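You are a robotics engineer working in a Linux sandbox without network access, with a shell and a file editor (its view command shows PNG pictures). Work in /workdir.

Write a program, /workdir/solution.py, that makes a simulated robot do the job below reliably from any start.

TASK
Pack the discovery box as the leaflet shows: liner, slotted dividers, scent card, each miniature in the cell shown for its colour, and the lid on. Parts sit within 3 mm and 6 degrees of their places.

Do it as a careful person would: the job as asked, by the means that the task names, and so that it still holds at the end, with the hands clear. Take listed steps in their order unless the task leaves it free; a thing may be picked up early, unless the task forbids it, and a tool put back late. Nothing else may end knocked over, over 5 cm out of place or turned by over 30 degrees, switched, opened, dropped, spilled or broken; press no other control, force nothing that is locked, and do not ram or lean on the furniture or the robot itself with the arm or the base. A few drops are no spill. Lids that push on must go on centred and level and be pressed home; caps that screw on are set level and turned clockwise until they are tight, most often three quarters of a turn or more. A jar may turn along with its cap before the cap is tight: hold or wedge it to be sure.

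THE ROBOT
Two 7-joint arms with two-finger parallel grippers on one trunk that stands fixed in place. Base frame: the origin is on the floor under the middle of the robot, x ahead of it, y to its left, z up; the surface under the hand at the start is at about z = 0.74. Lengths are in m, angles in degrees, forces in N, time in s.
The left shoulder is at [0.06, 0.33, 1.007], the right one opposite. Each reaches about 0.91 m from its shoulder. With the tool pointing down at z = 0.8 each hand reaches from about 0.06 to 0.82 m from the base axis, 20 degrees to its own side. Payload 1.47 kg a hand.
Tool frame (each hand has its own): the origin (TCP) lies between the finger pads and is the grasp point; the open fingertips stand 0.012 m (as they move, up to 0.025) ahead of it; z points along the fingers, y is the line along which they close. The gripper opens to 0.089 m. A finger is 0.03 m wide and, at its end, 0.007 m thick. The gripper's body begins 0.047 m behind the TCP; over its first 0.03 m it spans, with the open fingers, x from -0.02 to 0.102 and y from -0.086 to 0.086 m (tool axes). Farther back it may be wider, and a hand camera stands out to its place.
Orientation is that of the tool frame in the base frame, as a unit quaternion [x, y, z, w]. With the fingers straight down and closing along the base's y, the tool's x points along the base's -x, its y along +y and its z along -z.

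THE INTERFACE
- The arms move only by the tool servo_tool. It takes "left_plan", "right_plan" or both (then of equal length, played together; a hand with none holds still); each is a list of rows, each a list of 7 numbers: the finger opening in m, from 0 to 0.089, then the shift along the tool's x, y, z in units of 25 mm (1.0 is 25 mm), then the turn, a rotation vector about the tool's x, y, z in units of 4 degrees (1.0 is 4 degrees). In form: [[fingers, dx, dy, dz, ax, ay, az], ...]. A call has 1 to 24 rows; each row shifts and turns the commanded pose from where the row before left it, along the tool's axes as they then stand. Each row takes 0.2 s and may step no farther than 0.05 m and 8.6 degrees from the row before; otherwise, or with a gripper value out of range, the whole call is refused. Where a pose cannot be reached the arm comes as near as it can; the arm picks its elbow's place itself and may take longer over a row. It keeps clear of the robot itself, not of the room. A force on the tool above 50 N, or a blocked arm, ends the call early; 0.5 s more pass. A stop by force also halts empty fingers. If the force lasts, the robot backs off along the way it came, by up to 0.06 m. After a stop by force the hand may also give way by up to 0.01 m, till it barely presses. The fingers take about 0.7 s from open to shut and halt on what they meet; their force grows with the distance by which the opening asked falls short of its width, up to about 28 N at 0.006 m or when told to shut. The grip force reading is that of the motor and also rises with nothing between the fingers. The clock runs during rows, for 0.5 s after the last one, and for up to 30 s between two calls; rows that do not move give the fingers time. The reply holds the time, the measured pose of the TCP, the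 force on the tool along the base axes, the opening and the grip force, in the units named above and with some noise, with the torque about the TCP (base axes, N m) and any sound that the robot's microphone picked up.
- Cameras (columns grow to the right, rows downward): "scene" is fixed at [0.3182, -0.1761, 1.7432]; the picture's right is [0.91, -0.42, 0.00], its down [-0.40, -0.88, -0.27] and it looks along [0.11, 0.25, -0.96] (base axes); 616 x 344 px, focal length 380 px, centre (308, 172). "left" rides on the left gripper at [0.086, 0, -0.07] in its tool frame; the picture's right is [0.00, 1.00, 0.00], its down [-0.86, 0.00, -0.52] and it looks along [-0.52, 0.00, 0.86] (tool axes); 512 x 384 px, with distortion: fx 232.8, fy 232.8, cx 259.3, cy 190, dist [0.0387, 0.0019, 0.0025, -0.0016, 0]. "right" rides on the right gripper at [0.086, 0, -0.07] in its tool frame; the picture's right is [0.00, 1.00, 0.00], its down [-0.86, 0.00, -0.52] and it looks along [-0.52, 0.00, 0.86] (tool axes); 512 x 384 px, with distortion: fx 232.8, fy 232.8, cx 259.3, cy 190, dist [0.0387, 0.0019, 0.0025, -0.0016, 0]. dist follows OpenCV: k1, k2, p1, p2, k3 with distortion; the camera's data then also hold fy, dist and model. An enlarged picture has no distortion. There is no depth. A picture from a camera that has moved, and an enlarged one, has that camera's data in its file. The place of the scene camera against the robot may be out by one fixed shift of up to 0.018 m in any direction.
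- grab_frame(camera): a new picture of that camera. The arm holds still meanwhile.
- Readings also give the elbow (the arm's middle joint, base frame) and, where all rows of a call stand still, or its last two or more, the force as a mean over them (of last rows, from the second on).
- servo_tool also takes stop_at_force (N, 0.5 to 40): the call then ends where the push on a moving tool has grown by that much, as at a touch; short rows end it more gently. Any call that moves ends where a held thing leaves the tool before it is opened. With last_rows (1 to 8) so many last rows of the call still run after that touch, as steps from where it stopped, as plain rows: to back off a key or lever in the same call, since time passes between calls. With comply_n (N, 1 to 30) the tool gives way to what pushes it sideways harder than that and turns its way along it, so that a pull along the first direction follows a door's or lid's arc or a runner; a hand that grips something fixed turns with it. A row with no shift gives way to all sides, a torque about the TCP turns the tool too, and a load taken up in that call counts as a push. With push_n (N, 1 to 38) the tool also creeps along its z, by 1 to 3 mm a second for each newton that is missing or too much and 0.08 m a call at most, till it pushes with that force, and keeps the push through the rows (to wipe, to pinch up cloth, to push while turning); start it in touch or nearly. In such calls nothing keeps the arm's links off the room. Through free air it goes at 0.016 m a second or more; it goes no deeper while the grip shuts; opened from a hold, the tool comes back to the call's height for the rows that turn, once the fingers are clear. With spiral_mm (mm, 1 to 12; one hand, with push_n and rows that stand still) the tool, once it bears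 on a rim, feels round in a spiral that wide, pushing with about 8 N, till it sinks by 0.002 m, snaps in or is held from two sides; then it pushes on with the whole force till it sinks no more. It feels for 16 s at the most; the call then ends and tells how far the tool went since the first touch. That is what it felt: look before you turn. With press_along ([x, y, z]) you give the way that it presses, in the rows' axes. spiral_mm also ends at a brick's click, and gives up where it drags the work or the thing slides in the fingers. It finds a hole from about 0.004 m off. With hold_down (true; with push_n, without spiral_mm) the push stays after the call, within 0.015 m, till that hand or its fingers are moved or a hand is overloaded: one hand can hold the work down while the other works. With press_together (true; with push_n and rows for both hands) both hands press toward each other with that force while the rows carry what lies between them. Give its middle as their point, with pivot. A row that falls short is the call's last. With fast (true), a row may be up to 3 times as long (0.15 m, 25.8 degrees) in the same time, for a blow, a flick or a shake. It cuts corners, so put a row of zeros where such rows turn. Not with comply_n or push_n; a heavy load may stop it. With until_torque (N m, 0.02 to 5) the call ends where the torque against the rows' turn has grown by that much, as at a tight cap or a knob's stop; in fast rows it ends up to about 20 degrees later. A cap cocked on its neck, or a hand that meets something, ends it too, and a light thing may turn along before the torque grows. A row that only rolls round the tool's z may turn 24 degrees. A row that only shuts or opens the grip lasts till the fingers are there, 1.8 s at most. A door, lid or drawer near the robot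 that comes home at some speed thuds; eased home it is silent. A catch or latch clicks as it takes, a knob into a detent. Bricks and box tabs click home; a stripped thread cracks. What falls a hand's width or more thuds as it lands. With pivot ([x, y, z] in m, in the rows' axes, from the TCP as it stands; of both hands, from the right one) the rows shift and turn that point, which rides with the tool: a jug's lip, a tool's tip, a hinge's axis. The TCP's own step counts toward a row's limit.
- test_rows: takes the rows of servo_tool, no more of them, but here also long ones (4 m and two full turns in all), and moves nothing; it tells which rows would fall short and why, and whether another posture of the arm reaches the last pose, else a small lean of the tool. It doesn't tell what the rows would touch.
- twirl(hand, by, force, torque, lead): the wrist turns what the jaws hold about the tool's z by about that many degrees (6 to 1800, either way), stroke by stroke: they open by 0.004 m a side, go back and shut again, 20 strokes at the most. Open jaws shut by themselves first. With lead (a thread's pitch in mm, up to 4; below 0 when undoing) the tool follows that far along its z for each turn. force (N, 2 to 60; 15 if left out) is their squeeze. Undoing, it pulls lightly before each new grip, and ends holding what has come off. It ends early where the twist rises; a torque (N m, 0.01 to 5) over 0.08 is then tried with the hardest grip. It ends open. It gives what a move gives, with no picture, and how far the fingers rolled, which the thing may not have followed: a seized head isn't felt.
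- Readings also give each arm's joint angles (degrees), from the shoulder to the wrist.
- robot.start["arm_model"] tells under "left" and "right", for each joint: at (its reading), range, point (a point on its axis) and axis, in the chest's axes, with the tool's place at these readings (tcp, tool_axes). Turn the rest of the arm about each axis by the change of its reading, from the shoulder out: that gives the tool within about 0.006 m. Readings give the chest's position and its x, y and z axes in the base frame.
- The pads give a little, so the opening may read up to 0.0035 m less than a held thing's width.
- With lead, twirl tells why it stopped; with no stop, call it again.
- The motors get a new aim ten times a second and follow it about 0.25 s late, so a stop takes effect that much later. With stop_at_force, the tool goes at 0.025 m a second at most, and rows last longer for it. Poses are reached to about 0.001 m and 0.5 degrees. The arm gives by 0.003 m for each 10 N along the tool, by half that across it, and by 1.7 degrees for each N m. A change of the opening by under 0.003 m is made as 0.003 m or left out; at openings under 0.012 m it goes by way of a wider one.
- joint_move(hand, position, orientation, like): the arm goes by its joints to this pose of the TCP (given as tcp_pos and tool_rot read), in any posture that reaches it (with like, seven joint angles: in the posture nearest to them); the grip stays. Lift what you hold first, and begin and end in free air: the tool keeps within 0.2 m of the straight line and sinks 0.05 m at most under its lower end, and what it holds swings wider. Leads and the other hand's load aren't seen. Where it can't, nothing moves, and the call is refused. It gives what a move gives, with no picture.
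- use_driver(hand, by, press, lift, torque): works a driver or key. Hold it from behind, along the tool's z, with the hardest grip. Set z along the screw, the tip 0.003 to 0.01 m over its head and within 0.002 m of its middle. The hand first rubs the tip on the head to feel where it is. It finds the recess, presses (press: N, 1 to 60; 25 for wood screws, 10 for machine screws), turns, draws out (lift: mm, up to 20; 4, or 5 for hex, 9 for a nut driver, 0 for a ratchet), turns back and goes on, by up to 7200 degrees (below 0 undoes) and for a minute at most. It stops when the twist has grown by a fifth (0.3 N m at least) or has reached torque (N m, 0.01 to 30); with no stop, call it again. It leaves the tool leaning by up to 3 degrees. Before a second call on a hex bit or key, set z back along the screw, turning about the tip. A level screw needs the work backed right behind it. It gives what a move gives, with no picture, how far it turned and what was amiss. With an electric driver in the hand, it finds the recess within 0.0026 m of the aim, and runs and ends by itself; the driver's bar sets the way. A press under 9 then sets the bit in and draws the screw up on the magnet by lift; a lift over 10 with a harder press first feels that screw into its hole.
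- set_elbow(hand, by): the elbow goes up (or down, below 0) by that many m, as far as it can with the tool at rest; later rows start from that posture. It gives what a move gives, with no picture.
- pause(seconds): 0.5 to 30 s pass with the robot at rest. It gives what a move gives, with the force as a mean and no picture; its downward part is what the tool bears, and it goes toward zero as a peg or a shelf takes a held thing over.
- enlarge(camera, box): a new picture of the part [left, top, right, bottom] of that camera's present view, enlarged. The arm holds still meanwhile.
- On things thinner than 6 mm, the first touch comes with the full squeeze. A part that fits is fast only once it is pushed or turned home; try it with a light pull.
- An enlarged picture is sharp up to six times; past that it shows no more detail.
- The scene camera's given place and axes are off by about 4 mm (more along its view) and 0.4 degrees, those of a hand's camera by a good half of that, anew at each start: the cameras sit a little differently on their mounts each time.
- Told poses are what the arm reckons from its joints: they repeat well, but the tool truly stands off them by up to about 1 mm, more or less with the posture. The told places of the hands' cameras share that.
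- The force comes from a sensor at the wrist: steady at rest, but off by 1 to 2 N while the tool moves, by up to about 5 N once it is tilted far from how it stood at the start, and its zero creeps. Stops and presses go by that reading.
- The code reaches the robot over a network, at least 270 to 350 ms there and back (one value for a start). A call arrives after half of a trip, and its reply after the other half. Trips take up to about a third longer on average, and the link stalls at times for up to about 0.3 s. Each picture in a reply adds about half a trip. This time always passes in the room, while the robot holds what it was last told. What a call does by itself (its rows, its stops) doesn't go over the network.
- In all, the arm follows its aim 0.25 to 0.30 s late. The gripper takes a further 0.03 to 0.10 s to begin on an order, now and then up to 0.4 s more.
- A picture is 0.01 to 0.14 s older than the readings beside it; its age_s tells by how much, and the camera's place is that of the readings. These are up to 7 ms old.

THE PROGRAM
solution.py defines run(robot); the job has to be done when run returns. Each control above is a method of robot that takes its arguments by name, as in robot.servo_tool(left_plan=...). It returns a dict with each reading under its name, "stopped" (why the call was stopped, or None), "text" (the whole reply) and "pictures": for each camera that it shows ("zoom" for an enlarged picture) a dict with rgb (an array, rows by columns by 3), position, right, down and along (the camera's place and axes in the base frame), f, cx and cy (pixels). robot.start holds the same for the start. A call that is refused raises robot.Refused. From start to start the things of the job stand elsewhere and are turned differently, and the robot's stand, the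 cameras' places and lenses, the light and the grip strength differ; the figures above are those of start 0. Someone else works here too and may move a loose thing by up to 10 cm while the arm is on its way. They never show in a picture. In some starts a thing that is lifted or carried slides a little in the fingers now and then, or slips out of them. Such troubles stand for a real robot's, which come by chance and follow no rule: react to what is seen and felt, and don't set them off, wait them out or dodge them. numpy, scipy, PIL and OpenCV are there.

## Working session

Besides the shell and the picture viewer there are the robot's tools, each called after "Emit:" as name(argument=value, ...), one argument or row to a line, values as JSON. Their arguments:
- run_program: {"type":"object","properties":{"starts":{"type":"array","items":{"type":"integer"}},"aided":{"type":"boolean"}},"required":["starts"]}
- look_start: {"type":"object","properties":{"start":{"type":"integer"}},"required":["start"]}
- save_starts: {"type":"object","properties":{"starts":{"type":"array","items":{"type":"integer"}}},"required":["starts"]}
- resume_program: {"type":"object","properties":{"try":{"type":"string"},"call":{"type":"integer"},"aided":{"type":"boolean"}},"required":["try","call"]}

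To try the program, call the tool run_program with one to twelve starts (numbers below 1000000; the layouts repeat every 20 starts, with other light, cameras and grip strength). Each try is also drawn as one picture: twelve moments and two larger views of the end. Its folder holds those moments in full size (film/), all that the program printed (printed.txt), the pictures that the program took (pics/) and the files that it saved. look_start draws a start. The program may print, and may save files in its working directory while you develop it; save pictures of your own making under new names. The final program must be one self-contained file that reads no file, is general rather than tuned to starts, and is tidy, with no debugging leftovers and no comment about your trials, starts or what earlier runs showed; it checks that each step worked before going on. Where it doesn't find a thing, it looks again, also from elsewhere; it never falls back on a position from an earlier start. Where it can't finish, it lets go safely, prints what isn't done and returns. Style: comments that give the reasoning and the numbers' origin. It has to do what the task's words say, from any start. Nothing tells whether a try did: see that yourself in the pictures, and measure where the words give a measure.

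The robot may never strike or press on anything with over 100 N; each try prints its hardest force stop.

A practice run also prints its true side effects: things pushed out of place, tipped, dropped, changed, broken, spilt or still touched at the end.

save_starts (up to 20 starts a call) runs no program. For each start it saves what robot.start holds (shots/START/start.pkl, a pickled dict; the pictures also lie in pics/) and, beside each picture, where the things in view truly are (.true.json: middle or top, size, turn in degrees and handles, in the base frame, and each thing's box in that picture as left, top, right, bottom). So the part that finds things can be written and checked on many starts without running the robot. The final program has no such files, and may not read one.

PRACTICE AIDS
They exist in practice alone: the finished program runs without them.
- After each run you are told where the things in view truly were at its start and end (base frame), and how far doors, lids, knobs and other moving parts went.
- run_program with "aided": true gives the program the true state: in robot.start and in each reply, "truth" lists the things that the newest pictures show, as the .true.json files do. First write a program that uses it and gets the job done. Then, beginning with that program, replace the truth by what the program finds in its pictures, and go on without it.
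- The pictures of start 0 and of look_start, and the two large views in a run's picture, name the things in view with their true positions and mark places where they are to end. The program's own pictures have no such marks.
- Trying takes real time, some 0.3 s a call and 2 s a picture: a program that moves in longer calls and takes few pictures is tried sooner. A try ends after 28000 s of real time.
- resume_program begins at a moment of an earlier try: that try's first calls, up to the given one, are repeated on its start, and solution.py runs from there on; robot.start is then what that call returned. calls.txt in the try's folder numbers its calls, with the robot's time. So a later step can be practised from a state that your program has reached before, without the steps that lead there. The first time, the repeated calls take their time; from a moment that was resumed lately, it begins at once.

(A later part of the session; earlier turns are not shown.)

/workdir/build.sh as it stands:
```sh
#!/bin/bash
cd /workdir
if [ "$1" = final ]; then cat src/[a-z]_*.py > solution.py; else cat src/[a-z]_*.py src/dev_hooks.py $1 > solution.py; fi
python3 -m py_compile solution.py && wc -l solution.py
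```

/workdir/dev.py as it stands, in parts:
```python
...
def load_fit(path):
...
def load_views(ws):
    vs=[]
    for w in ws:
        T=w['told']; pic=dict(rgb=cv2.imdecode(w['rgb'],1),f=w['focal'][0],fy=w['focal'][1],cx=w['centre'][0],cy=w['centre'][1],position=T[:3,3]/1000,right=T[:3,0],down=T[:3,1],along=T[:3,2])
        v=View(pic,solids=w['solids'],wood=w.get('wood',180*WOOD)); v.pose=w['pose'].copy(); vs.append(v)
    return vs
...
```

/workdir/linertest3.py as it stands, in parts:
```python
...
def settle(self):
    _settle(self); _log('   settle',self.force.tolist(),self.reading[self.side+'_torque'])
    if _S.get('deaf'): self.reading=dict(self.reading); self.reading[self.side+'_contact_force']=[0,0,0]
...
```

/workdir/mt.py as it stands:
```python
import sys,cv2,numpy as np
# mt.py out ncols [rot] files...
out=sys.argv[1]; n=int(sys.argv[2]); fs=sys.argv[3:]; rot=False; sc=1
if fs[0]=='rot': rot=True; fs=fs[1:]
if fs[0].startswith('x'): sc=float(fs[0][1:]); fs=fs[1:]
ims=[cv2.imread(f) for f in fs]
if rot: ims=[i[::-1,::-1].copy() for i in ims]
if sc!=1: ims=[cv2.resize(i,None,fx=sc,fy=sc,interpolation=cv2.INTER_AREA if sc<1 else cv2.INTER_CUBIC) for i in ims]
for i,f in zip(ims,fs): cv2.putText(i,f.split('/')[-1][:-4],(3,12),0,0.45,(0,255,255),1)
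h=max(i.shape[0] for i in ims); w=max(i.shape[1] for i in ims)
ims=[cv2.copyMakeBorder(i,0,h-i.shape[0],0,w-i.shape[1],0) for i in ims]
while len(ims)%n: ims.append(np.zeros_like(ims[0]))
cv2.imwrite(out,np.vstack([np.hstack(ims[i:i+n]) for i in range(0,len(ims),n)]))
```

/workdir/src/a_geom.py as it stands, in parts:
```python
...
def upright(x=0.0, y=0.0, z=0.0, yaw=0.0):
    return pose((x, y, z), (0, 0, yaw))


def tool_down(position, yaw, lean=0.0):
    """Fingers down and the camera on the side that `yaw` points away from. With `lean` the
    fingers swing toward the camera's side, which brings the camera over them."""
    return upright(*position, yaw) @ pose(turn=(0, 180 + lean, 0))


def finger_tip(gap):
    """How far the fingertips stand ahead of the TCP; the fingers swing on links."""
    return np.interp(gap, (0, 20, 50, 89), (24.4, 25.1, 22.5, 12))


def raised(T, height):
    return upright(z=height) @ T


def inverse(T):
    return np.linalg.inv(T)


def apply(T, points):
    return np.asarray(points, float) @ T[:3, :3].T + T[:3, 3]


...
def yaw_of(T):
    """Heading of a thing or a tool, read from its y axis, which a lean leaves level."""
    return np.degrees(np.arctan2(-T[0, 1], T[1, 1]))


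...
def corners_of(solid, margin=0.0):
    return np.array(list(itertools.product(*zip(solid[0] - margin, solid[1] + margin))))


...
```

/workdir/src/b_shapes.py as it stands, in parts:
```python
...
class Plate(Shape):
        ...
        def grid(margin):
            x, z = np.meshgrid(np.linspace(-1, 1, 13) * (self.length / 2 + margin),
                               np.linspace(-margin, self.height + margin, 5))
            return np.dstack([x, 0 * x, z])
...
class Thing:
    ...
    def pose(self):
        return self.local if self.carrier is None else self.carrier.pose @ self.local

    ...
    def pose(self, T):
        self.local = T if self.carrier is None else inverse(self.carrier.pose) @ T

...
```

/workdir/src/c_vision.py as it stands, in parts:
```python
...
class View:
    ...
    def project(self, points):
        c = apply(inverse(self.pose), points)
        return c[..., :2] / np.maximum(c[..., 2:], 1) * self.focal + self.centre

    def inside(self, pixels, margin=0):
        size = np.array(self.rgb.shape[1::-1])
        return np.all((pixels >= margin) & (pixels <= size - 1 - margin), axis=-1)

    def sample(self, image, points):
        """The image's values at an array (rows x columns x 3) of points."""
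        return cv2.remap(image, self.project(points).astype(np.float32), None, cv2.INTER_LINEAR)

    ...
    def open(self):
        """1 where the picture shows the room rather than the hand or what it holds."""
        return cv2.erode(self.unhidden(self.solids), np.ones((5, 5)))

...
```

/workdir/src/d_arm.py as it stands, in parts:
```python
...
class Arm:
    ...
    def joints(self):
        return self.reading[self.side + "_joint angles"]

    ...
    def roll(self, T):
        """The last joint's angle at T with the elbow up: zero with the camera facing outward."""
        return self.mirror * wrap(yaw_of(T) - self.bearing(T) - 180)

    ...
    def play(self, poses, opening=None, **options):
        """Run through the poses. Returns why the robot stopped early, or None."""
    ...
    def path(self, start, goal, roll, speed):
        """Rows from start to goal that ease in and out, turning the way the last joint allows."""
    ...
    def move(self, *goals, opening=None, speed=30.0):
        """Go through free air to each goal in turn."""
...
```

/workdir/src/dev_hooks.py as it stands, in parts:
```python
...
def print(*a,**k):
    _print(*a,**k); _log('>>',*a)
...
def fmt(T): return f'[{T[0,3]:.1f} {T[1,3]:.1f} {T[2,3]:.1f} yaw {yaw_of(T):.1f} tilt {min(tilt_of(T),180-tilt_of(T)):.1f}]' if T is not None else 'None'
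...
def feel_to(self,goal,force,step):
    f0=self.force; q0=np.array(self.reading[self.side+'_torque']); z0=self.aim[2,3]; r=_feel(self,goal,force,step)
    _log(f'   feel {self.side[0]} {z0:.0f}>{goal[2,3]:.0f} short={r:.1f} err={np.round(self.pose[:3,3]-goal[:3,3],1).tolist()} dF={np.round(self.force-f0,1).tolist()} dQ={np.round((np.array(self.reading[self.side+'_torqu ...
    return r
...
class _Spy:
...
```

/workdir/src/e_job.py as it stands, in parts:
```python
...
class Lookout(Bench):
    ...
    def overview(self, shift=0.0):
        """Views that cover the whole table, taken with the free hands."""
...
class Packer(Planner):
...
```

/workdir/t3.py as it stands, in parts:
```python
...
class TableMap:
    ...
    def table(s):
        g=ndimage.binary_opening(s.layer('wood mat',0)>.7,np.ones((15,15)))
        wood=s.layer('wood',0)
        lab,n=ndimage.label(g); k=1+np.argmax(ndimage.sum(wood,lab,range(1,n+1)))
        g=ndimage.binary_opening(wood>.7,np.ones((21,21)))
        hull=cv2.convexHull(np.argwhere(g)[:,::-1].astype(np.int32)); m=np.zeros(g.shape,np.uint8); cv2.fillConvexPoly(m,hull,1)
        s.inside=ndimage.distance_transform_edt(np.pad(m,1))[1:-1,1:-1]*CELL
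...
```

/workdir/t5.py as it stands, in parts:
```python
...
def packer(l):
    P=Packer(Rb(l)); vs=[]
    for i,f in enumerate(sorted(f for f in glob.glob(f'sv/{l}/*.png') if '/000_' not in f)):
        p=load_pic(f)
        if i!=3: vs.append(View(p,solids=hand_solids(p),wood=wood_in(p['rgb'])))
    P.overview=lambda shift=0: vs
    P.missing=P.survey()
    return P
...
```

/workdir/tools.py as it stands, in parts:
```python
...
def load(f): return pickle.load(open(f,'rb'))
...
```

View /tmp/a.png

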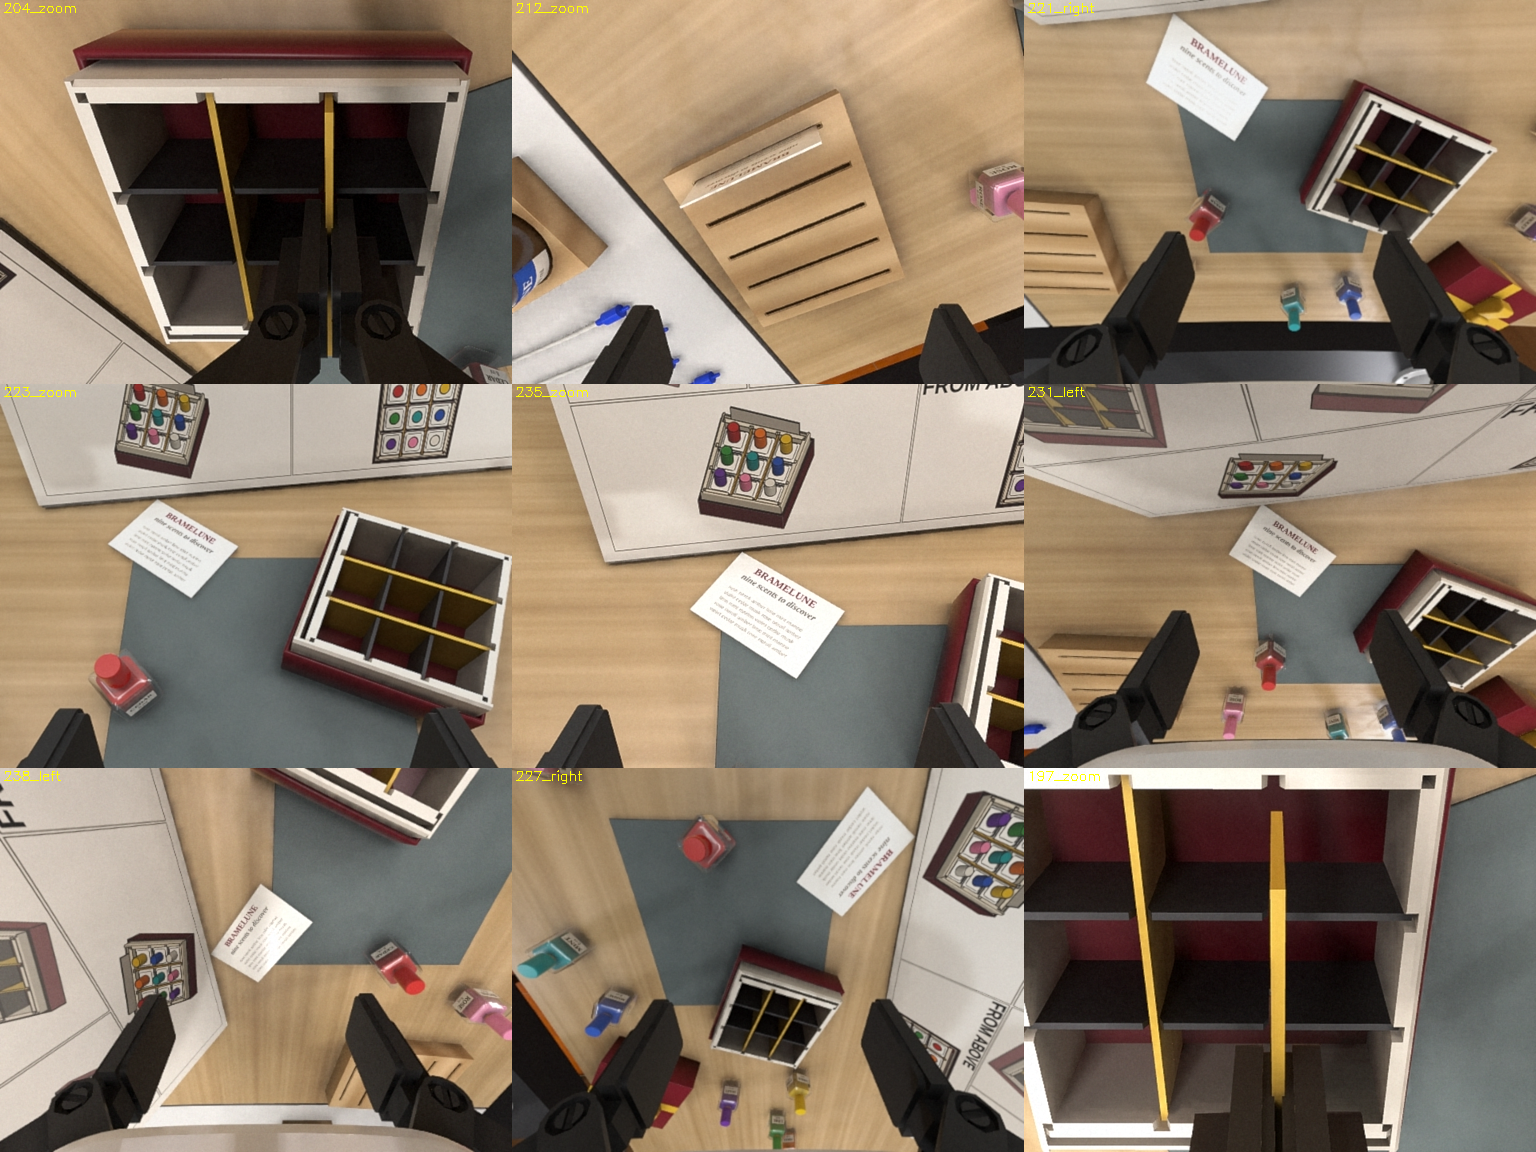

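View /workdir/runs/031_start715/film.png

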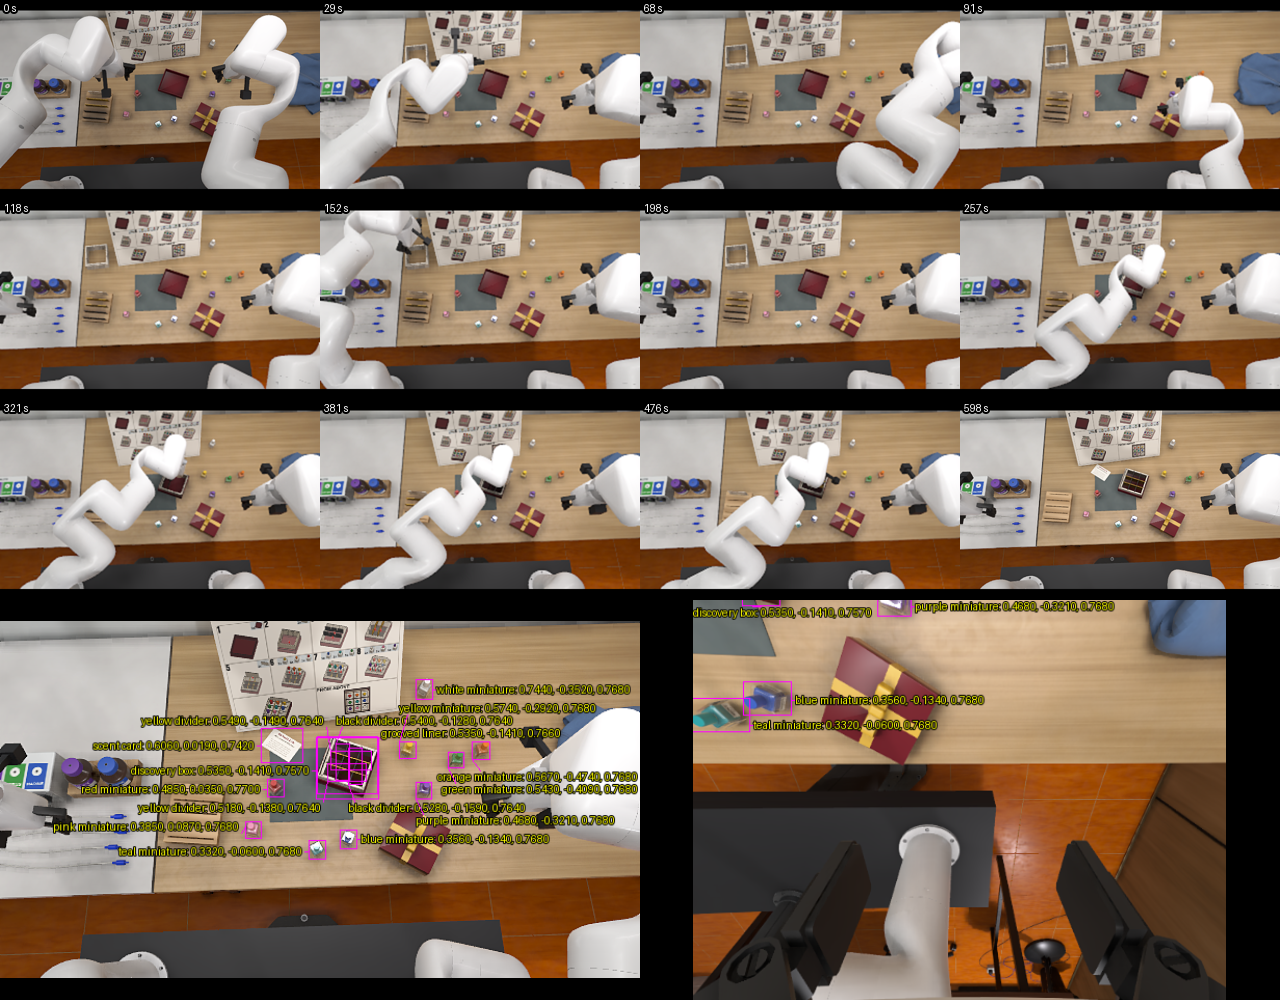

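```bash
cd /workdir && python3 - <<'EOF'
import cv2,glob,pickle,numpy as np
from dev import *
out=[]
for f in sorted(glob.glob('runs/031_*/fits/*_Plate.pkl')):
    d=pickle.load(open(f,'rb'))
    if d['attrs']['length']!=85: continue
    r=load_fit(f)
    views=r['views'] if isinstance(r,dict) else r[0]
    T=d['result']
    v=views[0]
    e=apply(inverse(T),v.eye)
    if abs(e[1])<45: continue
    s=np.sign(e[1])
    x,z=np.meshgrid(-s*np.arange(-48,48,.4),np.arange(64,-6,-.4))
    im=v.sample(v.rgb,apply(T,np.dstack([x,0*x,z])))[:,:,::-1].copy()
    cv2.putText(im,f'{f[14:17]} {f[-13:-10]} {e[1]:.0f}',(2,12),0,.45,(0,255,255))
    out.append(im)
print(len(out))
while len(out)%6: out.append(0*out[0])
cv2.imwrite('/tmp/a.png',np.vstack([np.hstack(out[i:i+6]) for i in range(0,len(out),6)]))
EOF
cat dev.py | head -60
```

```text
10
import json,glob,sys,os,pickle,time
_src=''.join(open(f).read() for f in sorted(glob.glob('src/[a-z]_*.py')))
exec(compile(_src,'solution','exec'))
def load_pic(png):
    d=json.load(open(png[:-4]+'.json')); d['rgb']=cv2.imread(png)[:,:,::-1].copy(); return d
def truth_of(layout):
    return json.load(open(f'shots/{layout}/pics/000_scene.true.json'))['things']
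def hand_solids(pic,gap=88.8):
    # tool pose from the told camera pose
    axes=np.column_stack([pic[k] for k in ('right','down','along')]); C=np.eye(4); C[:3,:3]=axes; C[:3,3]=1000*np.array(pic['position'])
    M=np.eye(4); M[:3,:3]=Rotation.from_matrix(np.array([[0,1,0],[-.857,0,-.515],[-.515,0,.857]]).T).as_matrix(); M[:3,3]=(86,0,-70)
    class A: pass
    a=A(); a.gap=gap; a.pose=C@inverse(M); return Arm.solids(a)
def survey_views(layout):
    fs=sorted(f for f in glob.glob(f'sv/{layout}/*.png') if '/000_' not in f)
    return [View(p,solids=hand_solids(p)) for p in map(load_pic,fs)]
def overlay(view,shape,T,im=None):
    if im is None: im=view.rgb[:,:,::-1].copy()
    e=Edges(view,shape,T,1.5)
    if e.count:
        sc=max(0.5,2*e.pixel)
        off,found=e.nearest(sc)
        for u,o,f in zip(view.project(e.points),off,found):
            cv2.circle(im,tuple((u*16).astype(int).tolist()),12,(0,255,0) if f and abs(o)<0.6*sc else (255,0,255),-1,cv2.LINE_AA,4)
    return im
def fmt(T): return f'[{T[0,3]:.1f} {T[1,3]:.1f} {T[2,3]:.1f} yaw {yaw_of(T):.1f} tilt {min(tilt_of(T),180-tilt_of(T)):.1f}]'
def fmt6(D): return np.round(np.r_[D[:3,3],turn_of(D)],2).tolist()
def grid(ims,n,out='v/a.png',scale=1):
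    h=max(i.shape[0] for i in ims); w=max(i.shape[1] for i in ims)
    ims=[cv2.copyMakeBorder(i,0,h-i.shape[0],0,w-i.shape[1],0) for i in ims]
    while len(ims)%n: ims.append(np.zeros_like(ims[0]))
    im=np.vstack([np.hstack(ims[i:i+n]) for i in range(0,len(ims),n)])
    cv2.imwrite(out,im if scale==1 else cv2.resize(im,None,fx=scale,fy=scale,interpolation=cv2.INTER_AREA))
def load_fit(path):
    d=pickle.load(open(path,'rb')); vs=[]
    for w in d['views']:
        T=w['told']; pic=dict(rgb=cv2.imdecode(w['rgb'],1),f=w['focal'][0],fy=w['focal'][1],cx=w['centre'][0],cy=w['centre'][1],position=T[:3,3]/1000,right=T[:3,0],down=T[:3,1],along=T[:3,2])
        v=View(pic,solids=w['solids'],wood=w.get('wood',180*WOOD)); v.pose=w['pose'].copy(); vs.append(v)
    a=d['attrs']; nm=d['shape']
    if nm=='Plate': sh=CARD if a['length']==85 else BLACK_DIVIDER if a['colour']=='black' else YELLOW_DIVIDER
    elif nm=='Miniature': sh=Miniature(a['colour'])
    elif nm=='Rack': 
        b=Bench(type('R',(),dict(start=pickle.load(open('shots/0/start.pkl','rb'))))); sh=b.rack.shape
        for t in b.plates[:5-a['n']]: t.carrier=None
    else: sh=globals()[nm]()
    d['views']=vs; d['shape']=sh
    return d
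def load_views(ws):
    vs=[]
    for w in ws:
        T=w['told']; pic=dict(rgb=cv2.imdecode(w['rgb'],1),f=w['focal'][0],fy=w['focal'][1],cx=w['centre'][0],cy=w['centre'][1],position=T[:3,3]/1000,right=T[:3,0],down=T[:3,1],along=T[:3,2])
        v=View(pic,solids=w['solids'],wood=w.get('wood',180*WOOD)); v.pose=w['pose'].copy(); vs.append(v)
    return vs
def load_plate(f):
    d=pickle.load(open(f,'rb'))
    p=Packer(type('R',(),dict(start=pickle.load(open('shots/0/start.pkl','rb')))))
    p.table=Thing('table',Shape(),d['table'][0]); p.table.shape.extent=d['table'][1]; p.bare=d['bare']
    by={t.name:t for t in p.things}
    for t in p.things: t.carrier=None; t.local=d['things'][t.name][0] if t.name in d['things'] else None
    for n,(T,c) in d['things'].items():
```

View /tmp/a.png

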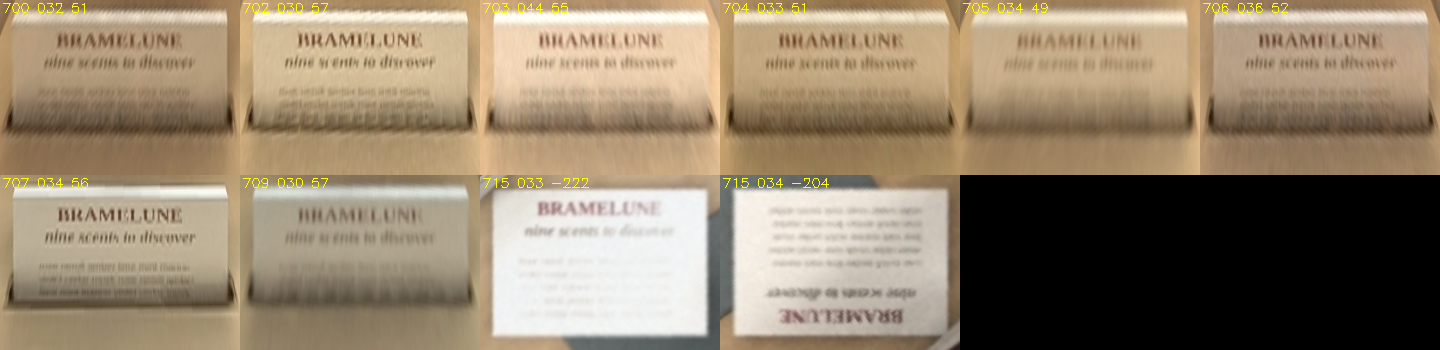

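```bash
cd /workdir && python3 - <<'EOF'
import cv2,glob,pickle,numpy as np
from dev import *
out=[]
for f in sorted(glob.glob('runs/0[23][71]_*/fits/*_Rack.pkl')):
    d=pickle.load(open(f,'rb'))
    if d['attrs']['n']>2: continue
    T=d['result']@upright(0,60,4)
    e=apply(inverse(T),d['views'][0]['pose'][:3,3])
    if e[1]>-45: continue
    v=load_views(d['views'])[0]
    s=np.sign(e[1])
    x,z=np.meshgrid(-s*np.arange(-48,48,.4),np.arange(64,-6,-.4))
    im=v.sample(v.rgb,apply(T,np.dstack([x,0*x,z])))[:,:,::-1].copy()
    cv2.putText(im,f'{f[14:17]} {f[-12:-9]} {e[1]:.0f}',(2,12),0,.45,(0,255,255))
    out.append(im)
out=out[:12]
print(len(out))
while len(out)%6: out.append(0*out[0])
cv2.imwrite('/tmp/a.png',np.vstack([np.hstack(out[i:i+6]) for i in range(0,len(out),6)]))
EOF
cat > /tmp/tb.py <<'EOF'
from t5 import *
for l in range(20):
    P=packer(l); c=apply(P.table.pose,corners_of(P.table.shape.extent))[::2]
    print(l, np.round(c[:,:2]).tolist(), 'yaw %.1f'%yaw_of(P.table.pose), 'rack',P.rack.pose[:2,3].round(), 'box',P.box.pose[:2,3].round(),'leaf',P.leaflet.pose[:2,3].round(),flush=True)
EOF
PYTHONPATH=. python3 /tmp/tb.py
```

```text
0Traceback (most recent call last):
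  File "<stdin>", line 19, in <module>
    return _nx.concatenate(arrs, 0, dtype=dtype, casting=casting)
           ~~~~~~~~~~~~~~~^^^^^^^^^^^^^^^^^^^^^^^^^^^^^^^^^^^^^^^
ValueError: need at least one array to concatenate
Traceback (most recent call last):
  File "/tmp/tb.py", line 1, in <module>
    from t5 import *
  File "/workdir/t5.py", line 1, in <module>
    from dev import *
  File "/workdir/dev.py", line 3, in <module>
    exec(compile(_src,'solution','exec'))
    ~~~~^^^^^^^^^^^^^^^^^^^^^^^^^^^^^^^^^
  File "solution", line 5, in <module>
    d=json.load(open(png[:-4]+'.json')); d['rgb']=cv2.imread(png)[:,:,::-1].copy(); return d
    ^^^^^^
ModuleNotFoundError: No module named 'cv2'
```

View /tmp/a.png

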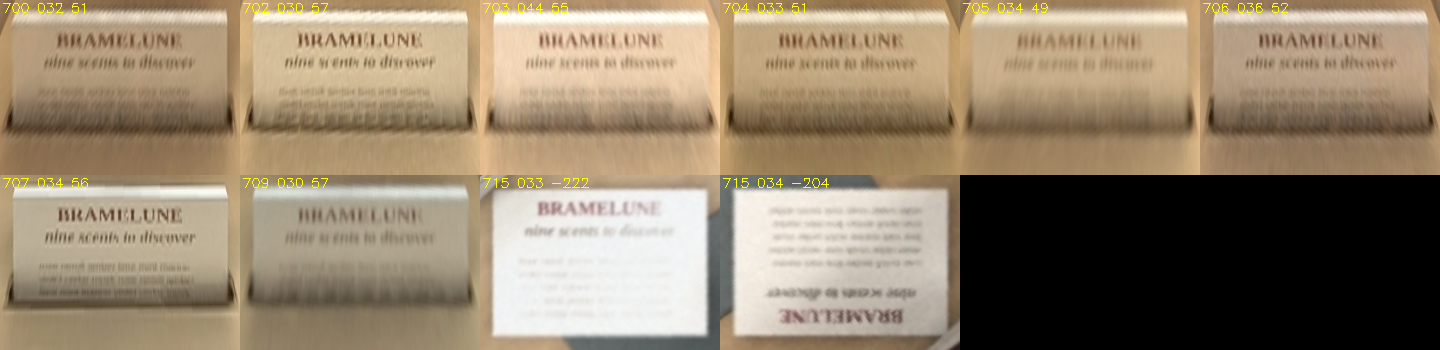

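```bash
cd /workdir && cat > tb.py <<'EOF'
from t5 import *
out=[]
for l in range(20):
    P=packer(l); c=apply(P.table.pose,corners_of(P.table.shape.extent))[::2]
    print(l, np.round(c[:,:2]).astype(int).tolist(), 'yaw %.1f'%yaw_of(P.table.pose), 'rack',P.rack.pose[:2,3].round(), 'box',P.box.pose[:2,3].round(),'leaf',P.leaflet.pose[:2,3].round(),flush=True)
    T=P.rack.pose@upright(0,60,4)
    for v in P.overview():
        e=apply(inverse(T),v.eye)
        if e[1]<-90 and v.inside(v.project(T[:3,3]),20):
            x,z=np.meshgrid(np.arange(-48,48,.4),np.arange(74,-6,-.4))
            im=v.sample(v.rgb,apply(T,np.dstack([x,0*x,z])))[:,:,::-1].copy()
            cv2.putText(im,f'{l} {e[1]:.0f}',(2,12),0,.45,(0,255,255)); out.append(im)
if out: grid(out[:12],6,'/tmp/a.png')
print(len(out))
EOF
python3 tb.py
```

```text
0 [[996, -650], [304, -650], [996, 418], [304, 418]] yaw 90.0 rack [424. 296.] box [648.  92.] leaf [754. 106.]
1 [[896, -650], [202, -650], [896, 414], [202, 414]] yaw 90.0 rack [314. 270.] box [518.  72.] leaf [656.  28.]
2 [[350, -650], [350, 420], [998, -650], [998, 420]] yaw -0.0 rack [446. 298.] box [672.  70.] leaf [816. 100.]
3 [[998, -650], [352, -650], [998, 312], [352, 312]] yaw 90.0 rack [458. 152.] box [572. -36.] leaf [786. -14.]
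4 [[306, -652], [304, 363], [999, -650], [996, 365]] yaw 0.1 rack [458. 246.] box [542.  44.] leaf [758. -28.]
5 [[304, -652], [301, 417], [999, -650], [996, 419]] yaw 0.1 rack [426. 304.] box [582.  18.] leaf [774.  64.]
6 [[998, -650], [354, -650], [998, 470], [354, 470]] yaw 90.0 rack [456. 338.] box [598.  90.] leaf [800. 152.]
7 [[994, -650], [300, -650], [994, 466], [300, 466]] yaw 90.0 rack [388. 282.] box [408.  76.] leaf [738.  84.]
8 [[998, -650], [302, -650], [998, 320], [302, 320]] yaw 90.0 rack [398. 204.] box [610.  34.] leaf [734.  18.]
9 [[998, -650], [350, -650], [998, 418], [350, 418]] yaw 90.0 rack [448. 236.] box [664.   6.] leaf [798.  28.]
10 [[350, -650], [350, 266], [998, -650], [998, 266]] yaw -0.0 rack [468. 126.] box [514. -82.] leaf [816. -70.]
11 [[200, -652], [198, 266], [896, -650], [894, 267]] yaw 0.1 rack [312. 134.] box [386. -78.] leaf [ 630. -128.]
12 [[990, -650], [300, -650], [990, 414], [300, 414]] yaw 90.0 rack [432. 294.] box [634. 296.] leaf [762. 108.]
13 [[254, -653], [249, 364], [947, -650], [943, 367]] yaw 0.3 rack [376. 270.] box [520. -28.] leaf [716. -44.]
14 [[990, -650], [298, -650], [990, 362], [298, 362]] yaw 90.0 rack [444. 250.] box [538.  48.] leaf [714.  94.]
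15 [[942, -650], [252, -650], [942, 316], [252, 316]] yaw 90.0 rack [430. 226.] box [ 534. -138.] leaf [668. -76.]
16 [[998, -650], [352, -650], [998, 316], [352, 316]] yaw 90.0 rack [500. 196.] box [496.  -8.] leaf [752. -16.]
17 [[994, -650], [302, -650], [994, 412], [302, 412]] yaw 90.0 rack [438. 326.] box [522. 136.] leaf [746.  74.]
18 [[250, -654], [245, 318], [943, -650], [938, 322]] yaw 0.3 rack [404. 198.] box [366.  18.] leaf [692. -16.]
19 [[943, -653], [248, -650], [948, 465], [254, 469]] yaw 89.7 rack [398. 314.] box [378. 120.] leaf [706.  78.]
8
```

View /tmp/a.png

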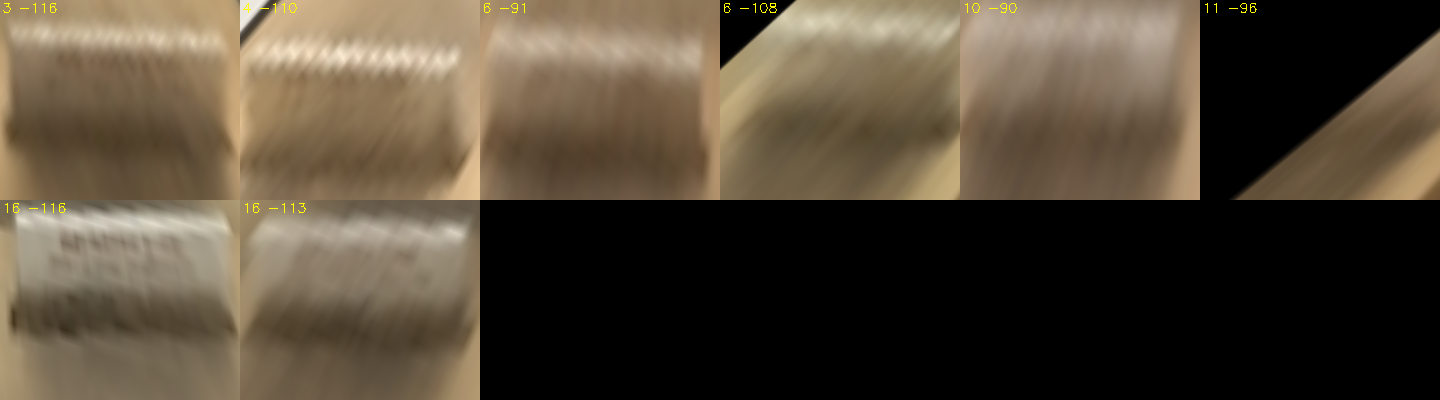

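```bash
cd /workdir && cp -r src old/src_031 && cat > exp0.py <<'EOF'

# ======================= experiment scaffolding
def _resumed(robot):
    import base64,zlib
    old=pickle.loads(zlib.decompress(base64.b64decode(_START)))
    for s in ('left','right'): old['pictures'][s]['rgb']=np.full((384,512,3),(180,153,115),np.uint8)
    now=robot.start
    spy=_Spy(robot); spy.start=old
    P=Packer(spy)
    for a in P.arms: a.reading=now; a.aim=a.pose
    return P,spy
def _where(arm,name='scent card'):
    r=arm.robot.grab_frame(camera='scene')
    print('TRUE',[(t['centre'],t['yaw'],t['tilt']) for t in r['truth'] if t['name']==name])
EOF
python3 - <<'EOF'
import pickle,zlib,base64
d=pickle.load(open('shots/15/start.pkl','rb'))
print(d.keys())
d['pictures']={k:{a:b for a,b in v.items() if a!='rgb'} for k,v in d['pictures'].items()}
open('exp0.py','a').write('_START=%r\n'%base64.b64encode(zlib.compress(pickle.dumps(d))).decode())
EOF
cat > exp1.py <<'EOF'
def run(robot):
    P,spy=_resumed(robot); a=P.left
    _where(a)
    T=tool_down((606,19,743+finger_tip(20)),-126-90)
    a.move(raised(T,140),opening=20); a.move(raised(T,12)); a.settle(); f0=a.force
    s=a.feel_to(raised(T,-6),2,0.7); a.settle(); print('touch',s,a.pose[2,3]-T[2,3],a.force-f0)
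    def drag(goal,n):
        poses,_=a.path(a.aim,goal,a.joints[6],12)
        st=a.play(poses,push_n=n); print(st,a.reading['text'][-400:] if 0 else '',fmt(a.pose),a.force-f0); a.aim=a.pose
    g=upright(-30,75,0)@a.aim
    drag(g,3); a.robot.grab_frame(camera='left'); _where(a)
    g=a.aim.copy(); g=upright(*g[:2,3])@upright(yaw=36)@upright(*-g[:2,3])@g
    drag(g,3); a.robot.grab_frame(camera='left'); _where(a)
    g=upright(-100,10,0)@a.aim
    drag(g,3); a.robot.grab_frame(camera='left'); _where(a)
    a.move(raised(a.aim,120)); a.robot.grab_frame(camera='left');_where(a)
EOF
cat exp0.py exp1.py > /tmp/x.py; ./build.sh /tmp/x.py
```

```text
dict_keys(['stopped', 'text', 'time', 'left_tcp_pos', 'left_tool_rot', 'left_contact_force', 'left_torque', 'left_finger_gap', 'left_grasp_force', 'left_joint angles', 'left_elbow', 'right_tcp_pos', 'right_tool_rot', 'right_contact_force', 'right_torque', 'right_finger_gap', 'right_grasp_force', 'right_joint angles', 'right_elbow', 'chest position', 'chest axes', 'pictures', 'arm_model'])
2313 solution.py
```

Emit:
resume_program(
  try="031_start715",
  call=198,
  aided=true,
)

```text
start 715: the program ran to its end; ended at 628 s after 18 calls; force stops 0; side effects: none; picture: runs/032_start715/film.png
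truly, at the start (base frame, m): discovery box middle [0.534, -0.142, 0.757], turned 158.0 degrees; grooved liner middle [0.692, 0.238, 0.76], turned 95.0 degrees; black divider middle [0.369, 0.231, 0.77], turned -96.0 degrees; yellow divider middle [0.429, 0.225, 0.77], turned -96.0 degrees; black divider middle [0.399, 0.228, 0.77], turned -96.0 degrees; yellow divider middle [0.459, 0.221, 0.77], turned -96.0 degrees; scent card middle [0.488, 0.218, 0.773], turned -96.0 degrees; red miniature middle [0.485, 0.035, 0.77], turned 132.0 degrees; orange miniature middle [0.567, -0.474, 0.768], turned 99.0 degrees; yellow miniature middle [0.574, -0.292, 0.768], turned 63.0 degrees; green miniature middle [0.543, -0.409, 0.768], turned 82.0 degrees; teal miniature middle [0.332, -0.06, 0.768], turned 117.0 degrees; blue miniature middle [0.356, -0.134, 0.768], turned -27.0 degrees; purple miniature middle [0.468, -0.321, 0.768], turned 76.0 degrees; pink miniature middle [0.385, 0.087, 0.768], turned 169.0 degrees; white miniature middle [0.744, -0.352, 0.768], turned 144.0 degrees
truly, at the end (base frame, m): discovery box middle [0.535, -0.141, 0.757], turned 158.0 degrees; grooved liner middle [0.535, -0.141, 0.766], turned -21.0 degrees; black divider middle [0.54, -0.128, 0.764], turned -21.0 degrees; yellow divider middle [0.549, -0.149, 0.764], turned -111.0 degrees; black divider middle [0.528, -0.159, 0.764], turned -21.0 degrees; yellow divider middle [0.518, -0.138, 0.764], turned -111.0 degrees; scent card middle [0.604, 0.024, 0.742], turned -125.0 degrees; red miniature middle [0.485, 0.035, 0.77], turned 132.0 degrees; orange miniature middle [0.567, -0.474, 0.768], turned 99.0 degrees; yellow miniature middle [0.574, -0.292, 0.768], turned 63.0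 degrees; green miniature middle [0.543, -0.409, 0.768], turned 82.0 degrees; teal miniature middle [0.332, -0.06, 0.768], turned 117.0 degrees; blue miniature middle [0.356, -0.134, 0.768], turned -27.0 degrees; purple miniature middle [0.468, -0.321, 0.768], turned 76.0 degrees; pink miniature middle [0.385, 0.087, 0.768], turned 169.0 degrees; white miniature middle [0.744, -0.352, 0.768], turned 144.0 degrees
TRUE [([0.606, 0.019, 0.742], -126.0, 92)]
touch 6.105636459401272 0.10000000000002274 [-0.1  0.   0.4]
None  [576.7 94.2 765.8 yaw 143.6 tilt 0.1] [-0.1  0.  -0.1]
TRUE [([0.604, 0.024, 0.742], -125.0, 92)]
None  [576.5 94.1 764.8 yaw 179.8 tilt 0.0] [0.2 0.  2.3]
TRUE [([0.604, 0.024, 0.742], -125.0, 92)]
None  [475.9 104.1 765.1 yaw 179.7 tilt 0.0] [1.8 0.  3. ]
TRUE [([0.604, 0.024, 0.742], -125.0, 92)]
TRUE [([0.604, 0.024, 0.742], -125.0, 92)]
```

```bash
cd /workdir && cat > exp1.py <<'EOF'
def run(robot):
    P,spy=_resumed(robot); a=P.left
    T=tool_down((606,19,743+finger_tip(20)),-126-90)
    a.move(raised(T,140),opening=20); a.move(raised(T,12)); a.settle(); f0=a.force
    s=a.feel_to(raised(T,-6),2,0.7); a.settle(); print('touch',s,a.pose[2,3]-T[2,3],a.force-f0)
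    def drag(goal,n,speed=4):
        poses,_=a.path(a.aim,goal,a.joints[6],speed)
        st=a.play([a.aim]*5+poses,push_n=n); print(st,fmt(a.pose),a.force-f0); a.aim=a.pose
    a.play([a.aim]*8,push_n=5); a.aim=a.pose; print(a.reading['text'][:600]); print(fmt(a.pose),a.force-f0)
    for k in range(4):
        drag(upright(-4,15,0)@a.aim,5);  _where(a)
    a.robot.enlarge(camera='left',box=[130,150,390,345])
    a.move(raised(a.aim,120)); a.robot.grab_frame(camera='left');_where(a)
EOF
cat exp0.py exp1.py > /tmp/x.py; ./build.sh /tmp/x.py
```

```text
2310 solution.py
```

Emit:
resume_program(
  try="031_start715",
  call=198,
  aided=true,
)

```text
start 715: the program ran to its end; ended at 634 s after 18 calls; force stops 0; side effects: none; picture: runs/033_start715/film.png
truly, at the start (base frame, m): discovery box middle [0.534, -0.142, 0.757], turned 158.0 degrees; grooved liner middle [0.692, 0.238, 0.76], turned 95.0 degrees; black divider middle [0.369, 0.231, 0.77], turned -96.0 degrees; yellow divider middle [0.429, 0.225, 0.77], turned -96.0 degrees; black divider middle [0.399, 0.228, 0.77], turned -96.0 degrees; yellow divider middle [0.459, 0.221, 0.77], turned -96.0 degrees; scent card middle [0.488, 0.218, 0.773], turned -96.0 degrees; red miniature middle [0.485, 0.035, 0.77], turned 132.0 degrees; orange miniature middle [0.567, -0.474, 0.768], turned 99.0 degrees; yellow miniature middle [0.574, -0.292, 0.768], turned 63.0 degrees; green miniature middle [0.543, -0.409, 0.768], turned 82.0 degrees; teal miniature middle [0.332, -0.06, 0.768], turned 117.0 degrees; blue miniature middle [0.356, -0.134, 0.768], turned -27.0 degrees; purple miniature middle [0.468, -0.321, 0.768], turned 76.0 degrees; pink miniature middle [0.385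, 0.087, 0.768], turned 169.0 degrees; white miniature middle [0.744, -0.352, 0.768], turned 144.0 degrees
truly, at the end (base frame, m): discovery box middle [0.535, -0.141, 0.757], turned 158.0 degrees; grooved liner middle [0.535, -0.141, 0.766], turned -21.0 degrees; black divider middle [0.54, -0.128, 0.764], turned -21.0 degrees; yellow divider middle [0.549, -0.149, 0.764], turned -111.0 degrees; black divider middle [0.528, -0.159, 0.764], turned -21.0 degrees; yellow divider middle [0.518, -0.138, 0.764], turned -111.0 degrees; scent card middle [0.605, 0.026, 0.742], turned -126.0 degrees; red miniature middle [0.485, 0.035, 0.77], turned 132.0 degrees; orange miniature middle [0.567, -0.474, 0.768], turned 99.0 degrees; yellow miniature middle [0.574, -0.292, 0.768], turned 63.0 degrees; green miniature middle [0.543, -0.409, 0.768], turned 82.0 degrees; teal miniature middle [0.332, -0.06, 0.768], turned 117.0 degrees; blue miniature middle [0.356, -0.134, 0.768], turned -27.0 degrees; purple miniature middle [0.468, -0.321, 0.768], turned 76.0 degrees; pink miniature middle [0.385, 0.087, 0.768], turned 169.0 degrees; white miniature middle [0.744, -0.352, 0.768], turned 144.0 degrees
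touch 5.907499772421833 -0.10000000000002274 [0.  0.1 0.4]
time: 615.2
left_tcp_pos: [0.6064, 0.0192, 0.7678]
left_tool_rot: [0.951, -0.308, 0.0, -0.001]
left_contact_force: [-1.1, 1.1, 4.1]
left_mean force: [-1.39, 1.21, 4.33]
left_torque: [-0.02, 0.02, 0.0]
left_finger_gap: 0.0195
left_grasp_force: 0.0
left_joint angles: [172.5, -60.6, -125.6, 83.0, -52.3, 63.7, 20.9]
left_elbow: [0.3339, 0.3231, 1.1238]
right_tcp_pos: [0.33, -0.3997, 1.0601]
right_tool_rot: [1.0, -0.002, 0.002, 0.001]
right_contact_force: [0.4, 0.0, 0.3]
right_mean force: [0.3, 0.05, 0.32]
right_torque: [0.0, 0.05, 0.0]
right_finger_gap: 0.0888
right_grasp_force: 0.1
right_joint an
[606.4 19.2 767.8 yaw 144.1 tilt 0.1] [-0.9  1.   3.6]
None [602.1 32.6 768.1 yaw 144.1 tilt 0.3] [ 1.  -1.9  3.7]
TRUE [([0.606, 0.02, 0.743], -126.0, 90)]
None [598.1 47.1 768.1 yaw 144.0 tilt 0.3] [ 0.2 -2.5  4.3]
TRUE [([0.606, 0.022, 0.743], -126.0, 90)]
None [593.9 63.0 767.8 yaw 144.1 tilt 0.3] [ 0.7 -2.6  4.9]
TRUE [([0.605, 0.025, 0.743], -126.0, 90)]
None [589.9 78.3 767.4 yaw 144.1 tilt 0.3] [-0.1 -1.5  3.5]
TRUE [([0.605, 0.026, 0.744], -126.0, 87)]
TRUE [([0.605, 0.026, 0.742], -126.0, 92)]
```

```bash
cd /workdir && cat > exp1.py <<'EOF'
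def _card(a):
    r=a.robot.grab_frame(camera='scene')
    t=[t for t in r['truth'] if t['name']=='scent card'][0]
    print('   card',t['centre'],t['yaw'],t['tilt'])
    return upright(*(1000*np.array(t['centre'])),t['yaw'])
def run(robot):
    P,spy=_resumed(robot); a=P.left
    def stroke(T,shift,n,gap,speed=6):
        a.move(raised(a.aim,max(0,840-a.aim[2,3])),raised(T,70),raised(T,12),opening=gap); a.settle(); f0=a.force
        s=a.feel_to(raised(T,-6),2,0.7)
        poses,_=a.path(a.aim,pose(shift)@a.aim,a.joints[6],speed)
        st=a.play([a.aim]*4+poses,push_n=n); a.aim=a.pose; print('stroke',n,gap,st,fmt(T),fmt(a.pose),a.force-f0)
        a.robot.enlarge(camera='left',box=[130,150,390,345])
        a.move(raised(a.aim,70))
        return _card(a)
    C=_card(a)
    # push along the long axis, off the mat
    T=C@tool_down((42.5+12,0,0),-90); T[2,3]=740+finger_tip(0)
    C=stroke(T,apply(C,(-70,0,0))-C[:3,3],2,0)
    # on the bare table: push the long edge
    s=1 if C[0,1]>0 else -1
    T=C@tool_down((0,s*(29+12),0),0 if s<0 else 180); T[2,3]=740+finger_tip(0)
    print(fmt(T),a.roll(T))
    if abs(a.roll(T))>100: T=T@upright(yaw=180)
    C=stroke(T,apply(C,(0,-s*40,0))-C[:3,3],2,0)
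    T=C@tool_down((0,0,0),-90); T[2,3]=741+finger_tip(20)
    C=stroke(T,(0,30,0),3,20)
EOF
cat exp0.py exp1.py > /tmp/x.py; ./build.sh /tmp/x.py
```

```text
2324 solution.py
```

Emit:
resume_program(
  try="031_start715",
  call=198,
  aided=true,
)

```text
start 715: the program ran to its end; ended at 654 s after 23 calls; force stops 0; side effects: none; picture: runs/034_start715/film.png
truly, at the start (base frame, m): discovery box middle [0.534, -0.142, 0.757], turned 158.0 degrees; grooved liner middle [0.692, 0.238, 0.76], turned 95.0 degrees; black divider middle [0.369, 0.231, 0.77], turned -96.0 degrees; yellow divider middle [0.429, 0.225, 0.77], turned -96.0 degrees; black divider middle [0.399, 0.228, 0.77], turned -96.0 degrees; yellow divider middle [0.459, 0.221, 0.77], turned -96.0 degrees; scent card middle [0.488, 0.218, 0.773], turned -96.0 degrees; red miniature middle [0.485, 0.035, 0.77], turned 132.0 degrees; orange miniature middle [0.567, -0.474, 0.768], turned 99.0 degrees; yellow miniature middle [0.574, -0.292, 0.768], turned 63.0 degrees; green miniature middle [0.543, -0.409, 0.768], turned 82.0 degrees; teal miniature middle [0.332, -0.06, 0.768], turned 117.0 degrees; blue miniature middle [0.356, -0.134, 0.768], turned -27.0 degrees; purple miniature middle [0.468, -0.321, 0.768], turned 76.0 degrees; pink miniature middle [0.385, 0.087, 0.768], turned 169.0 degrees; white miniature middle [0.744, -0.352, 0.768], turned 144.0 degrees
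truly, at the end (base frame, m): discovery box middle [0.535, -0.141, 0.757], turned 158.0 degrees; grooved liner middle [0.535, -0.141, 0.766], turned -21.0 degrees; black divider middle [0.54, -0.128, 0.764], turned -21.0 degrees; yellow divider middle [0.549, -0.149, 0.764], turned -111.0 degrees; black divider middle [0.528, -0.159, 0.764], turned -21.0 degrees; yellow divider middle [0.518, -0.138, 0.764], turned -111.0 degrees; scent card middle [0.618, 0.059, 0.742], turned -117.0 degrees; red miniature middle [0.485, 0.035, 0.77], turned 132.0 degrees; orange miniature middle [0.567, -0.474, 0.768], turned 99.0 degrees; yellow miniature middle [0.574, -0.292, 0.768], turned 63.0 degrees; green miniature middle [0.543, -0.409, 0.768], turned 82.0 degrees; teal miniature middle [0.332, -0.06, 0.768], turned 117.0 degrees; blue miniature middle [0.356, -0.134, 0.768], turned -27.0 degrees; purple miniature middle [0.468, -0.321, 0.768], turned 76.0 degrees; pink miniature middle [0.385, 0.087, 0.768], turned 169.0 degrees; white miniature middle [0.744, -0.352, 0.768], turned 144.0 degrees
   card [0.606, 0.019, 0.742] -126.0 92
stroke 2 0 None [574.0 -25.1 764.4 yaw 144.0 tilt 0.0] [616.0 32.0 766.8 yaw 144.0 tilt 0.1] [-0.4 -0.3  1.9]
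   card [0.618, 0.054, 0.742] -120.0 91
[653.5 33.5 764.4 yaw 60.0 tilt 0.0] -93.45839851744277
stroke 2 0 None [653.5 33.5 764.4 yaw 60.0 tilt 0.0] [619.7 52.4 766.7 yaw 60.1 tilt 0.2] [ 1.3 -0.8  2.4]
   card [0.618, 0.055, 0.742] -119.0 91
stroke 3 20 None [618.0 55.0 766.1 yaw 151.0 tilt 0.0] [618.0 84.7 767.1 yaw 150.8 tilt 0.2] [-0.1 -1.   2.1]
   card [0.618, 0.059, 0.742] -117.0 91
```

```bash
cd /workdir && ls runs/034_start715/pics/*.png; python3 mt.py /tmp/a.png 3 runs/034_start715/pics/*zoom.png runs/034_start715/pics/*scene.png
```

```text
runs/034_start715/pics/242_scene.png
runs/034_start715/pics/248_zoom.png
runs/034_start715/pics/250_scene.png
runs/034_start715/pics/255_zoom.png
runs/034_start715/pics/257_scene.png
runs/034_start715/pics/262_zoom.png
runs/034_start715/pics/264_scene.png
```

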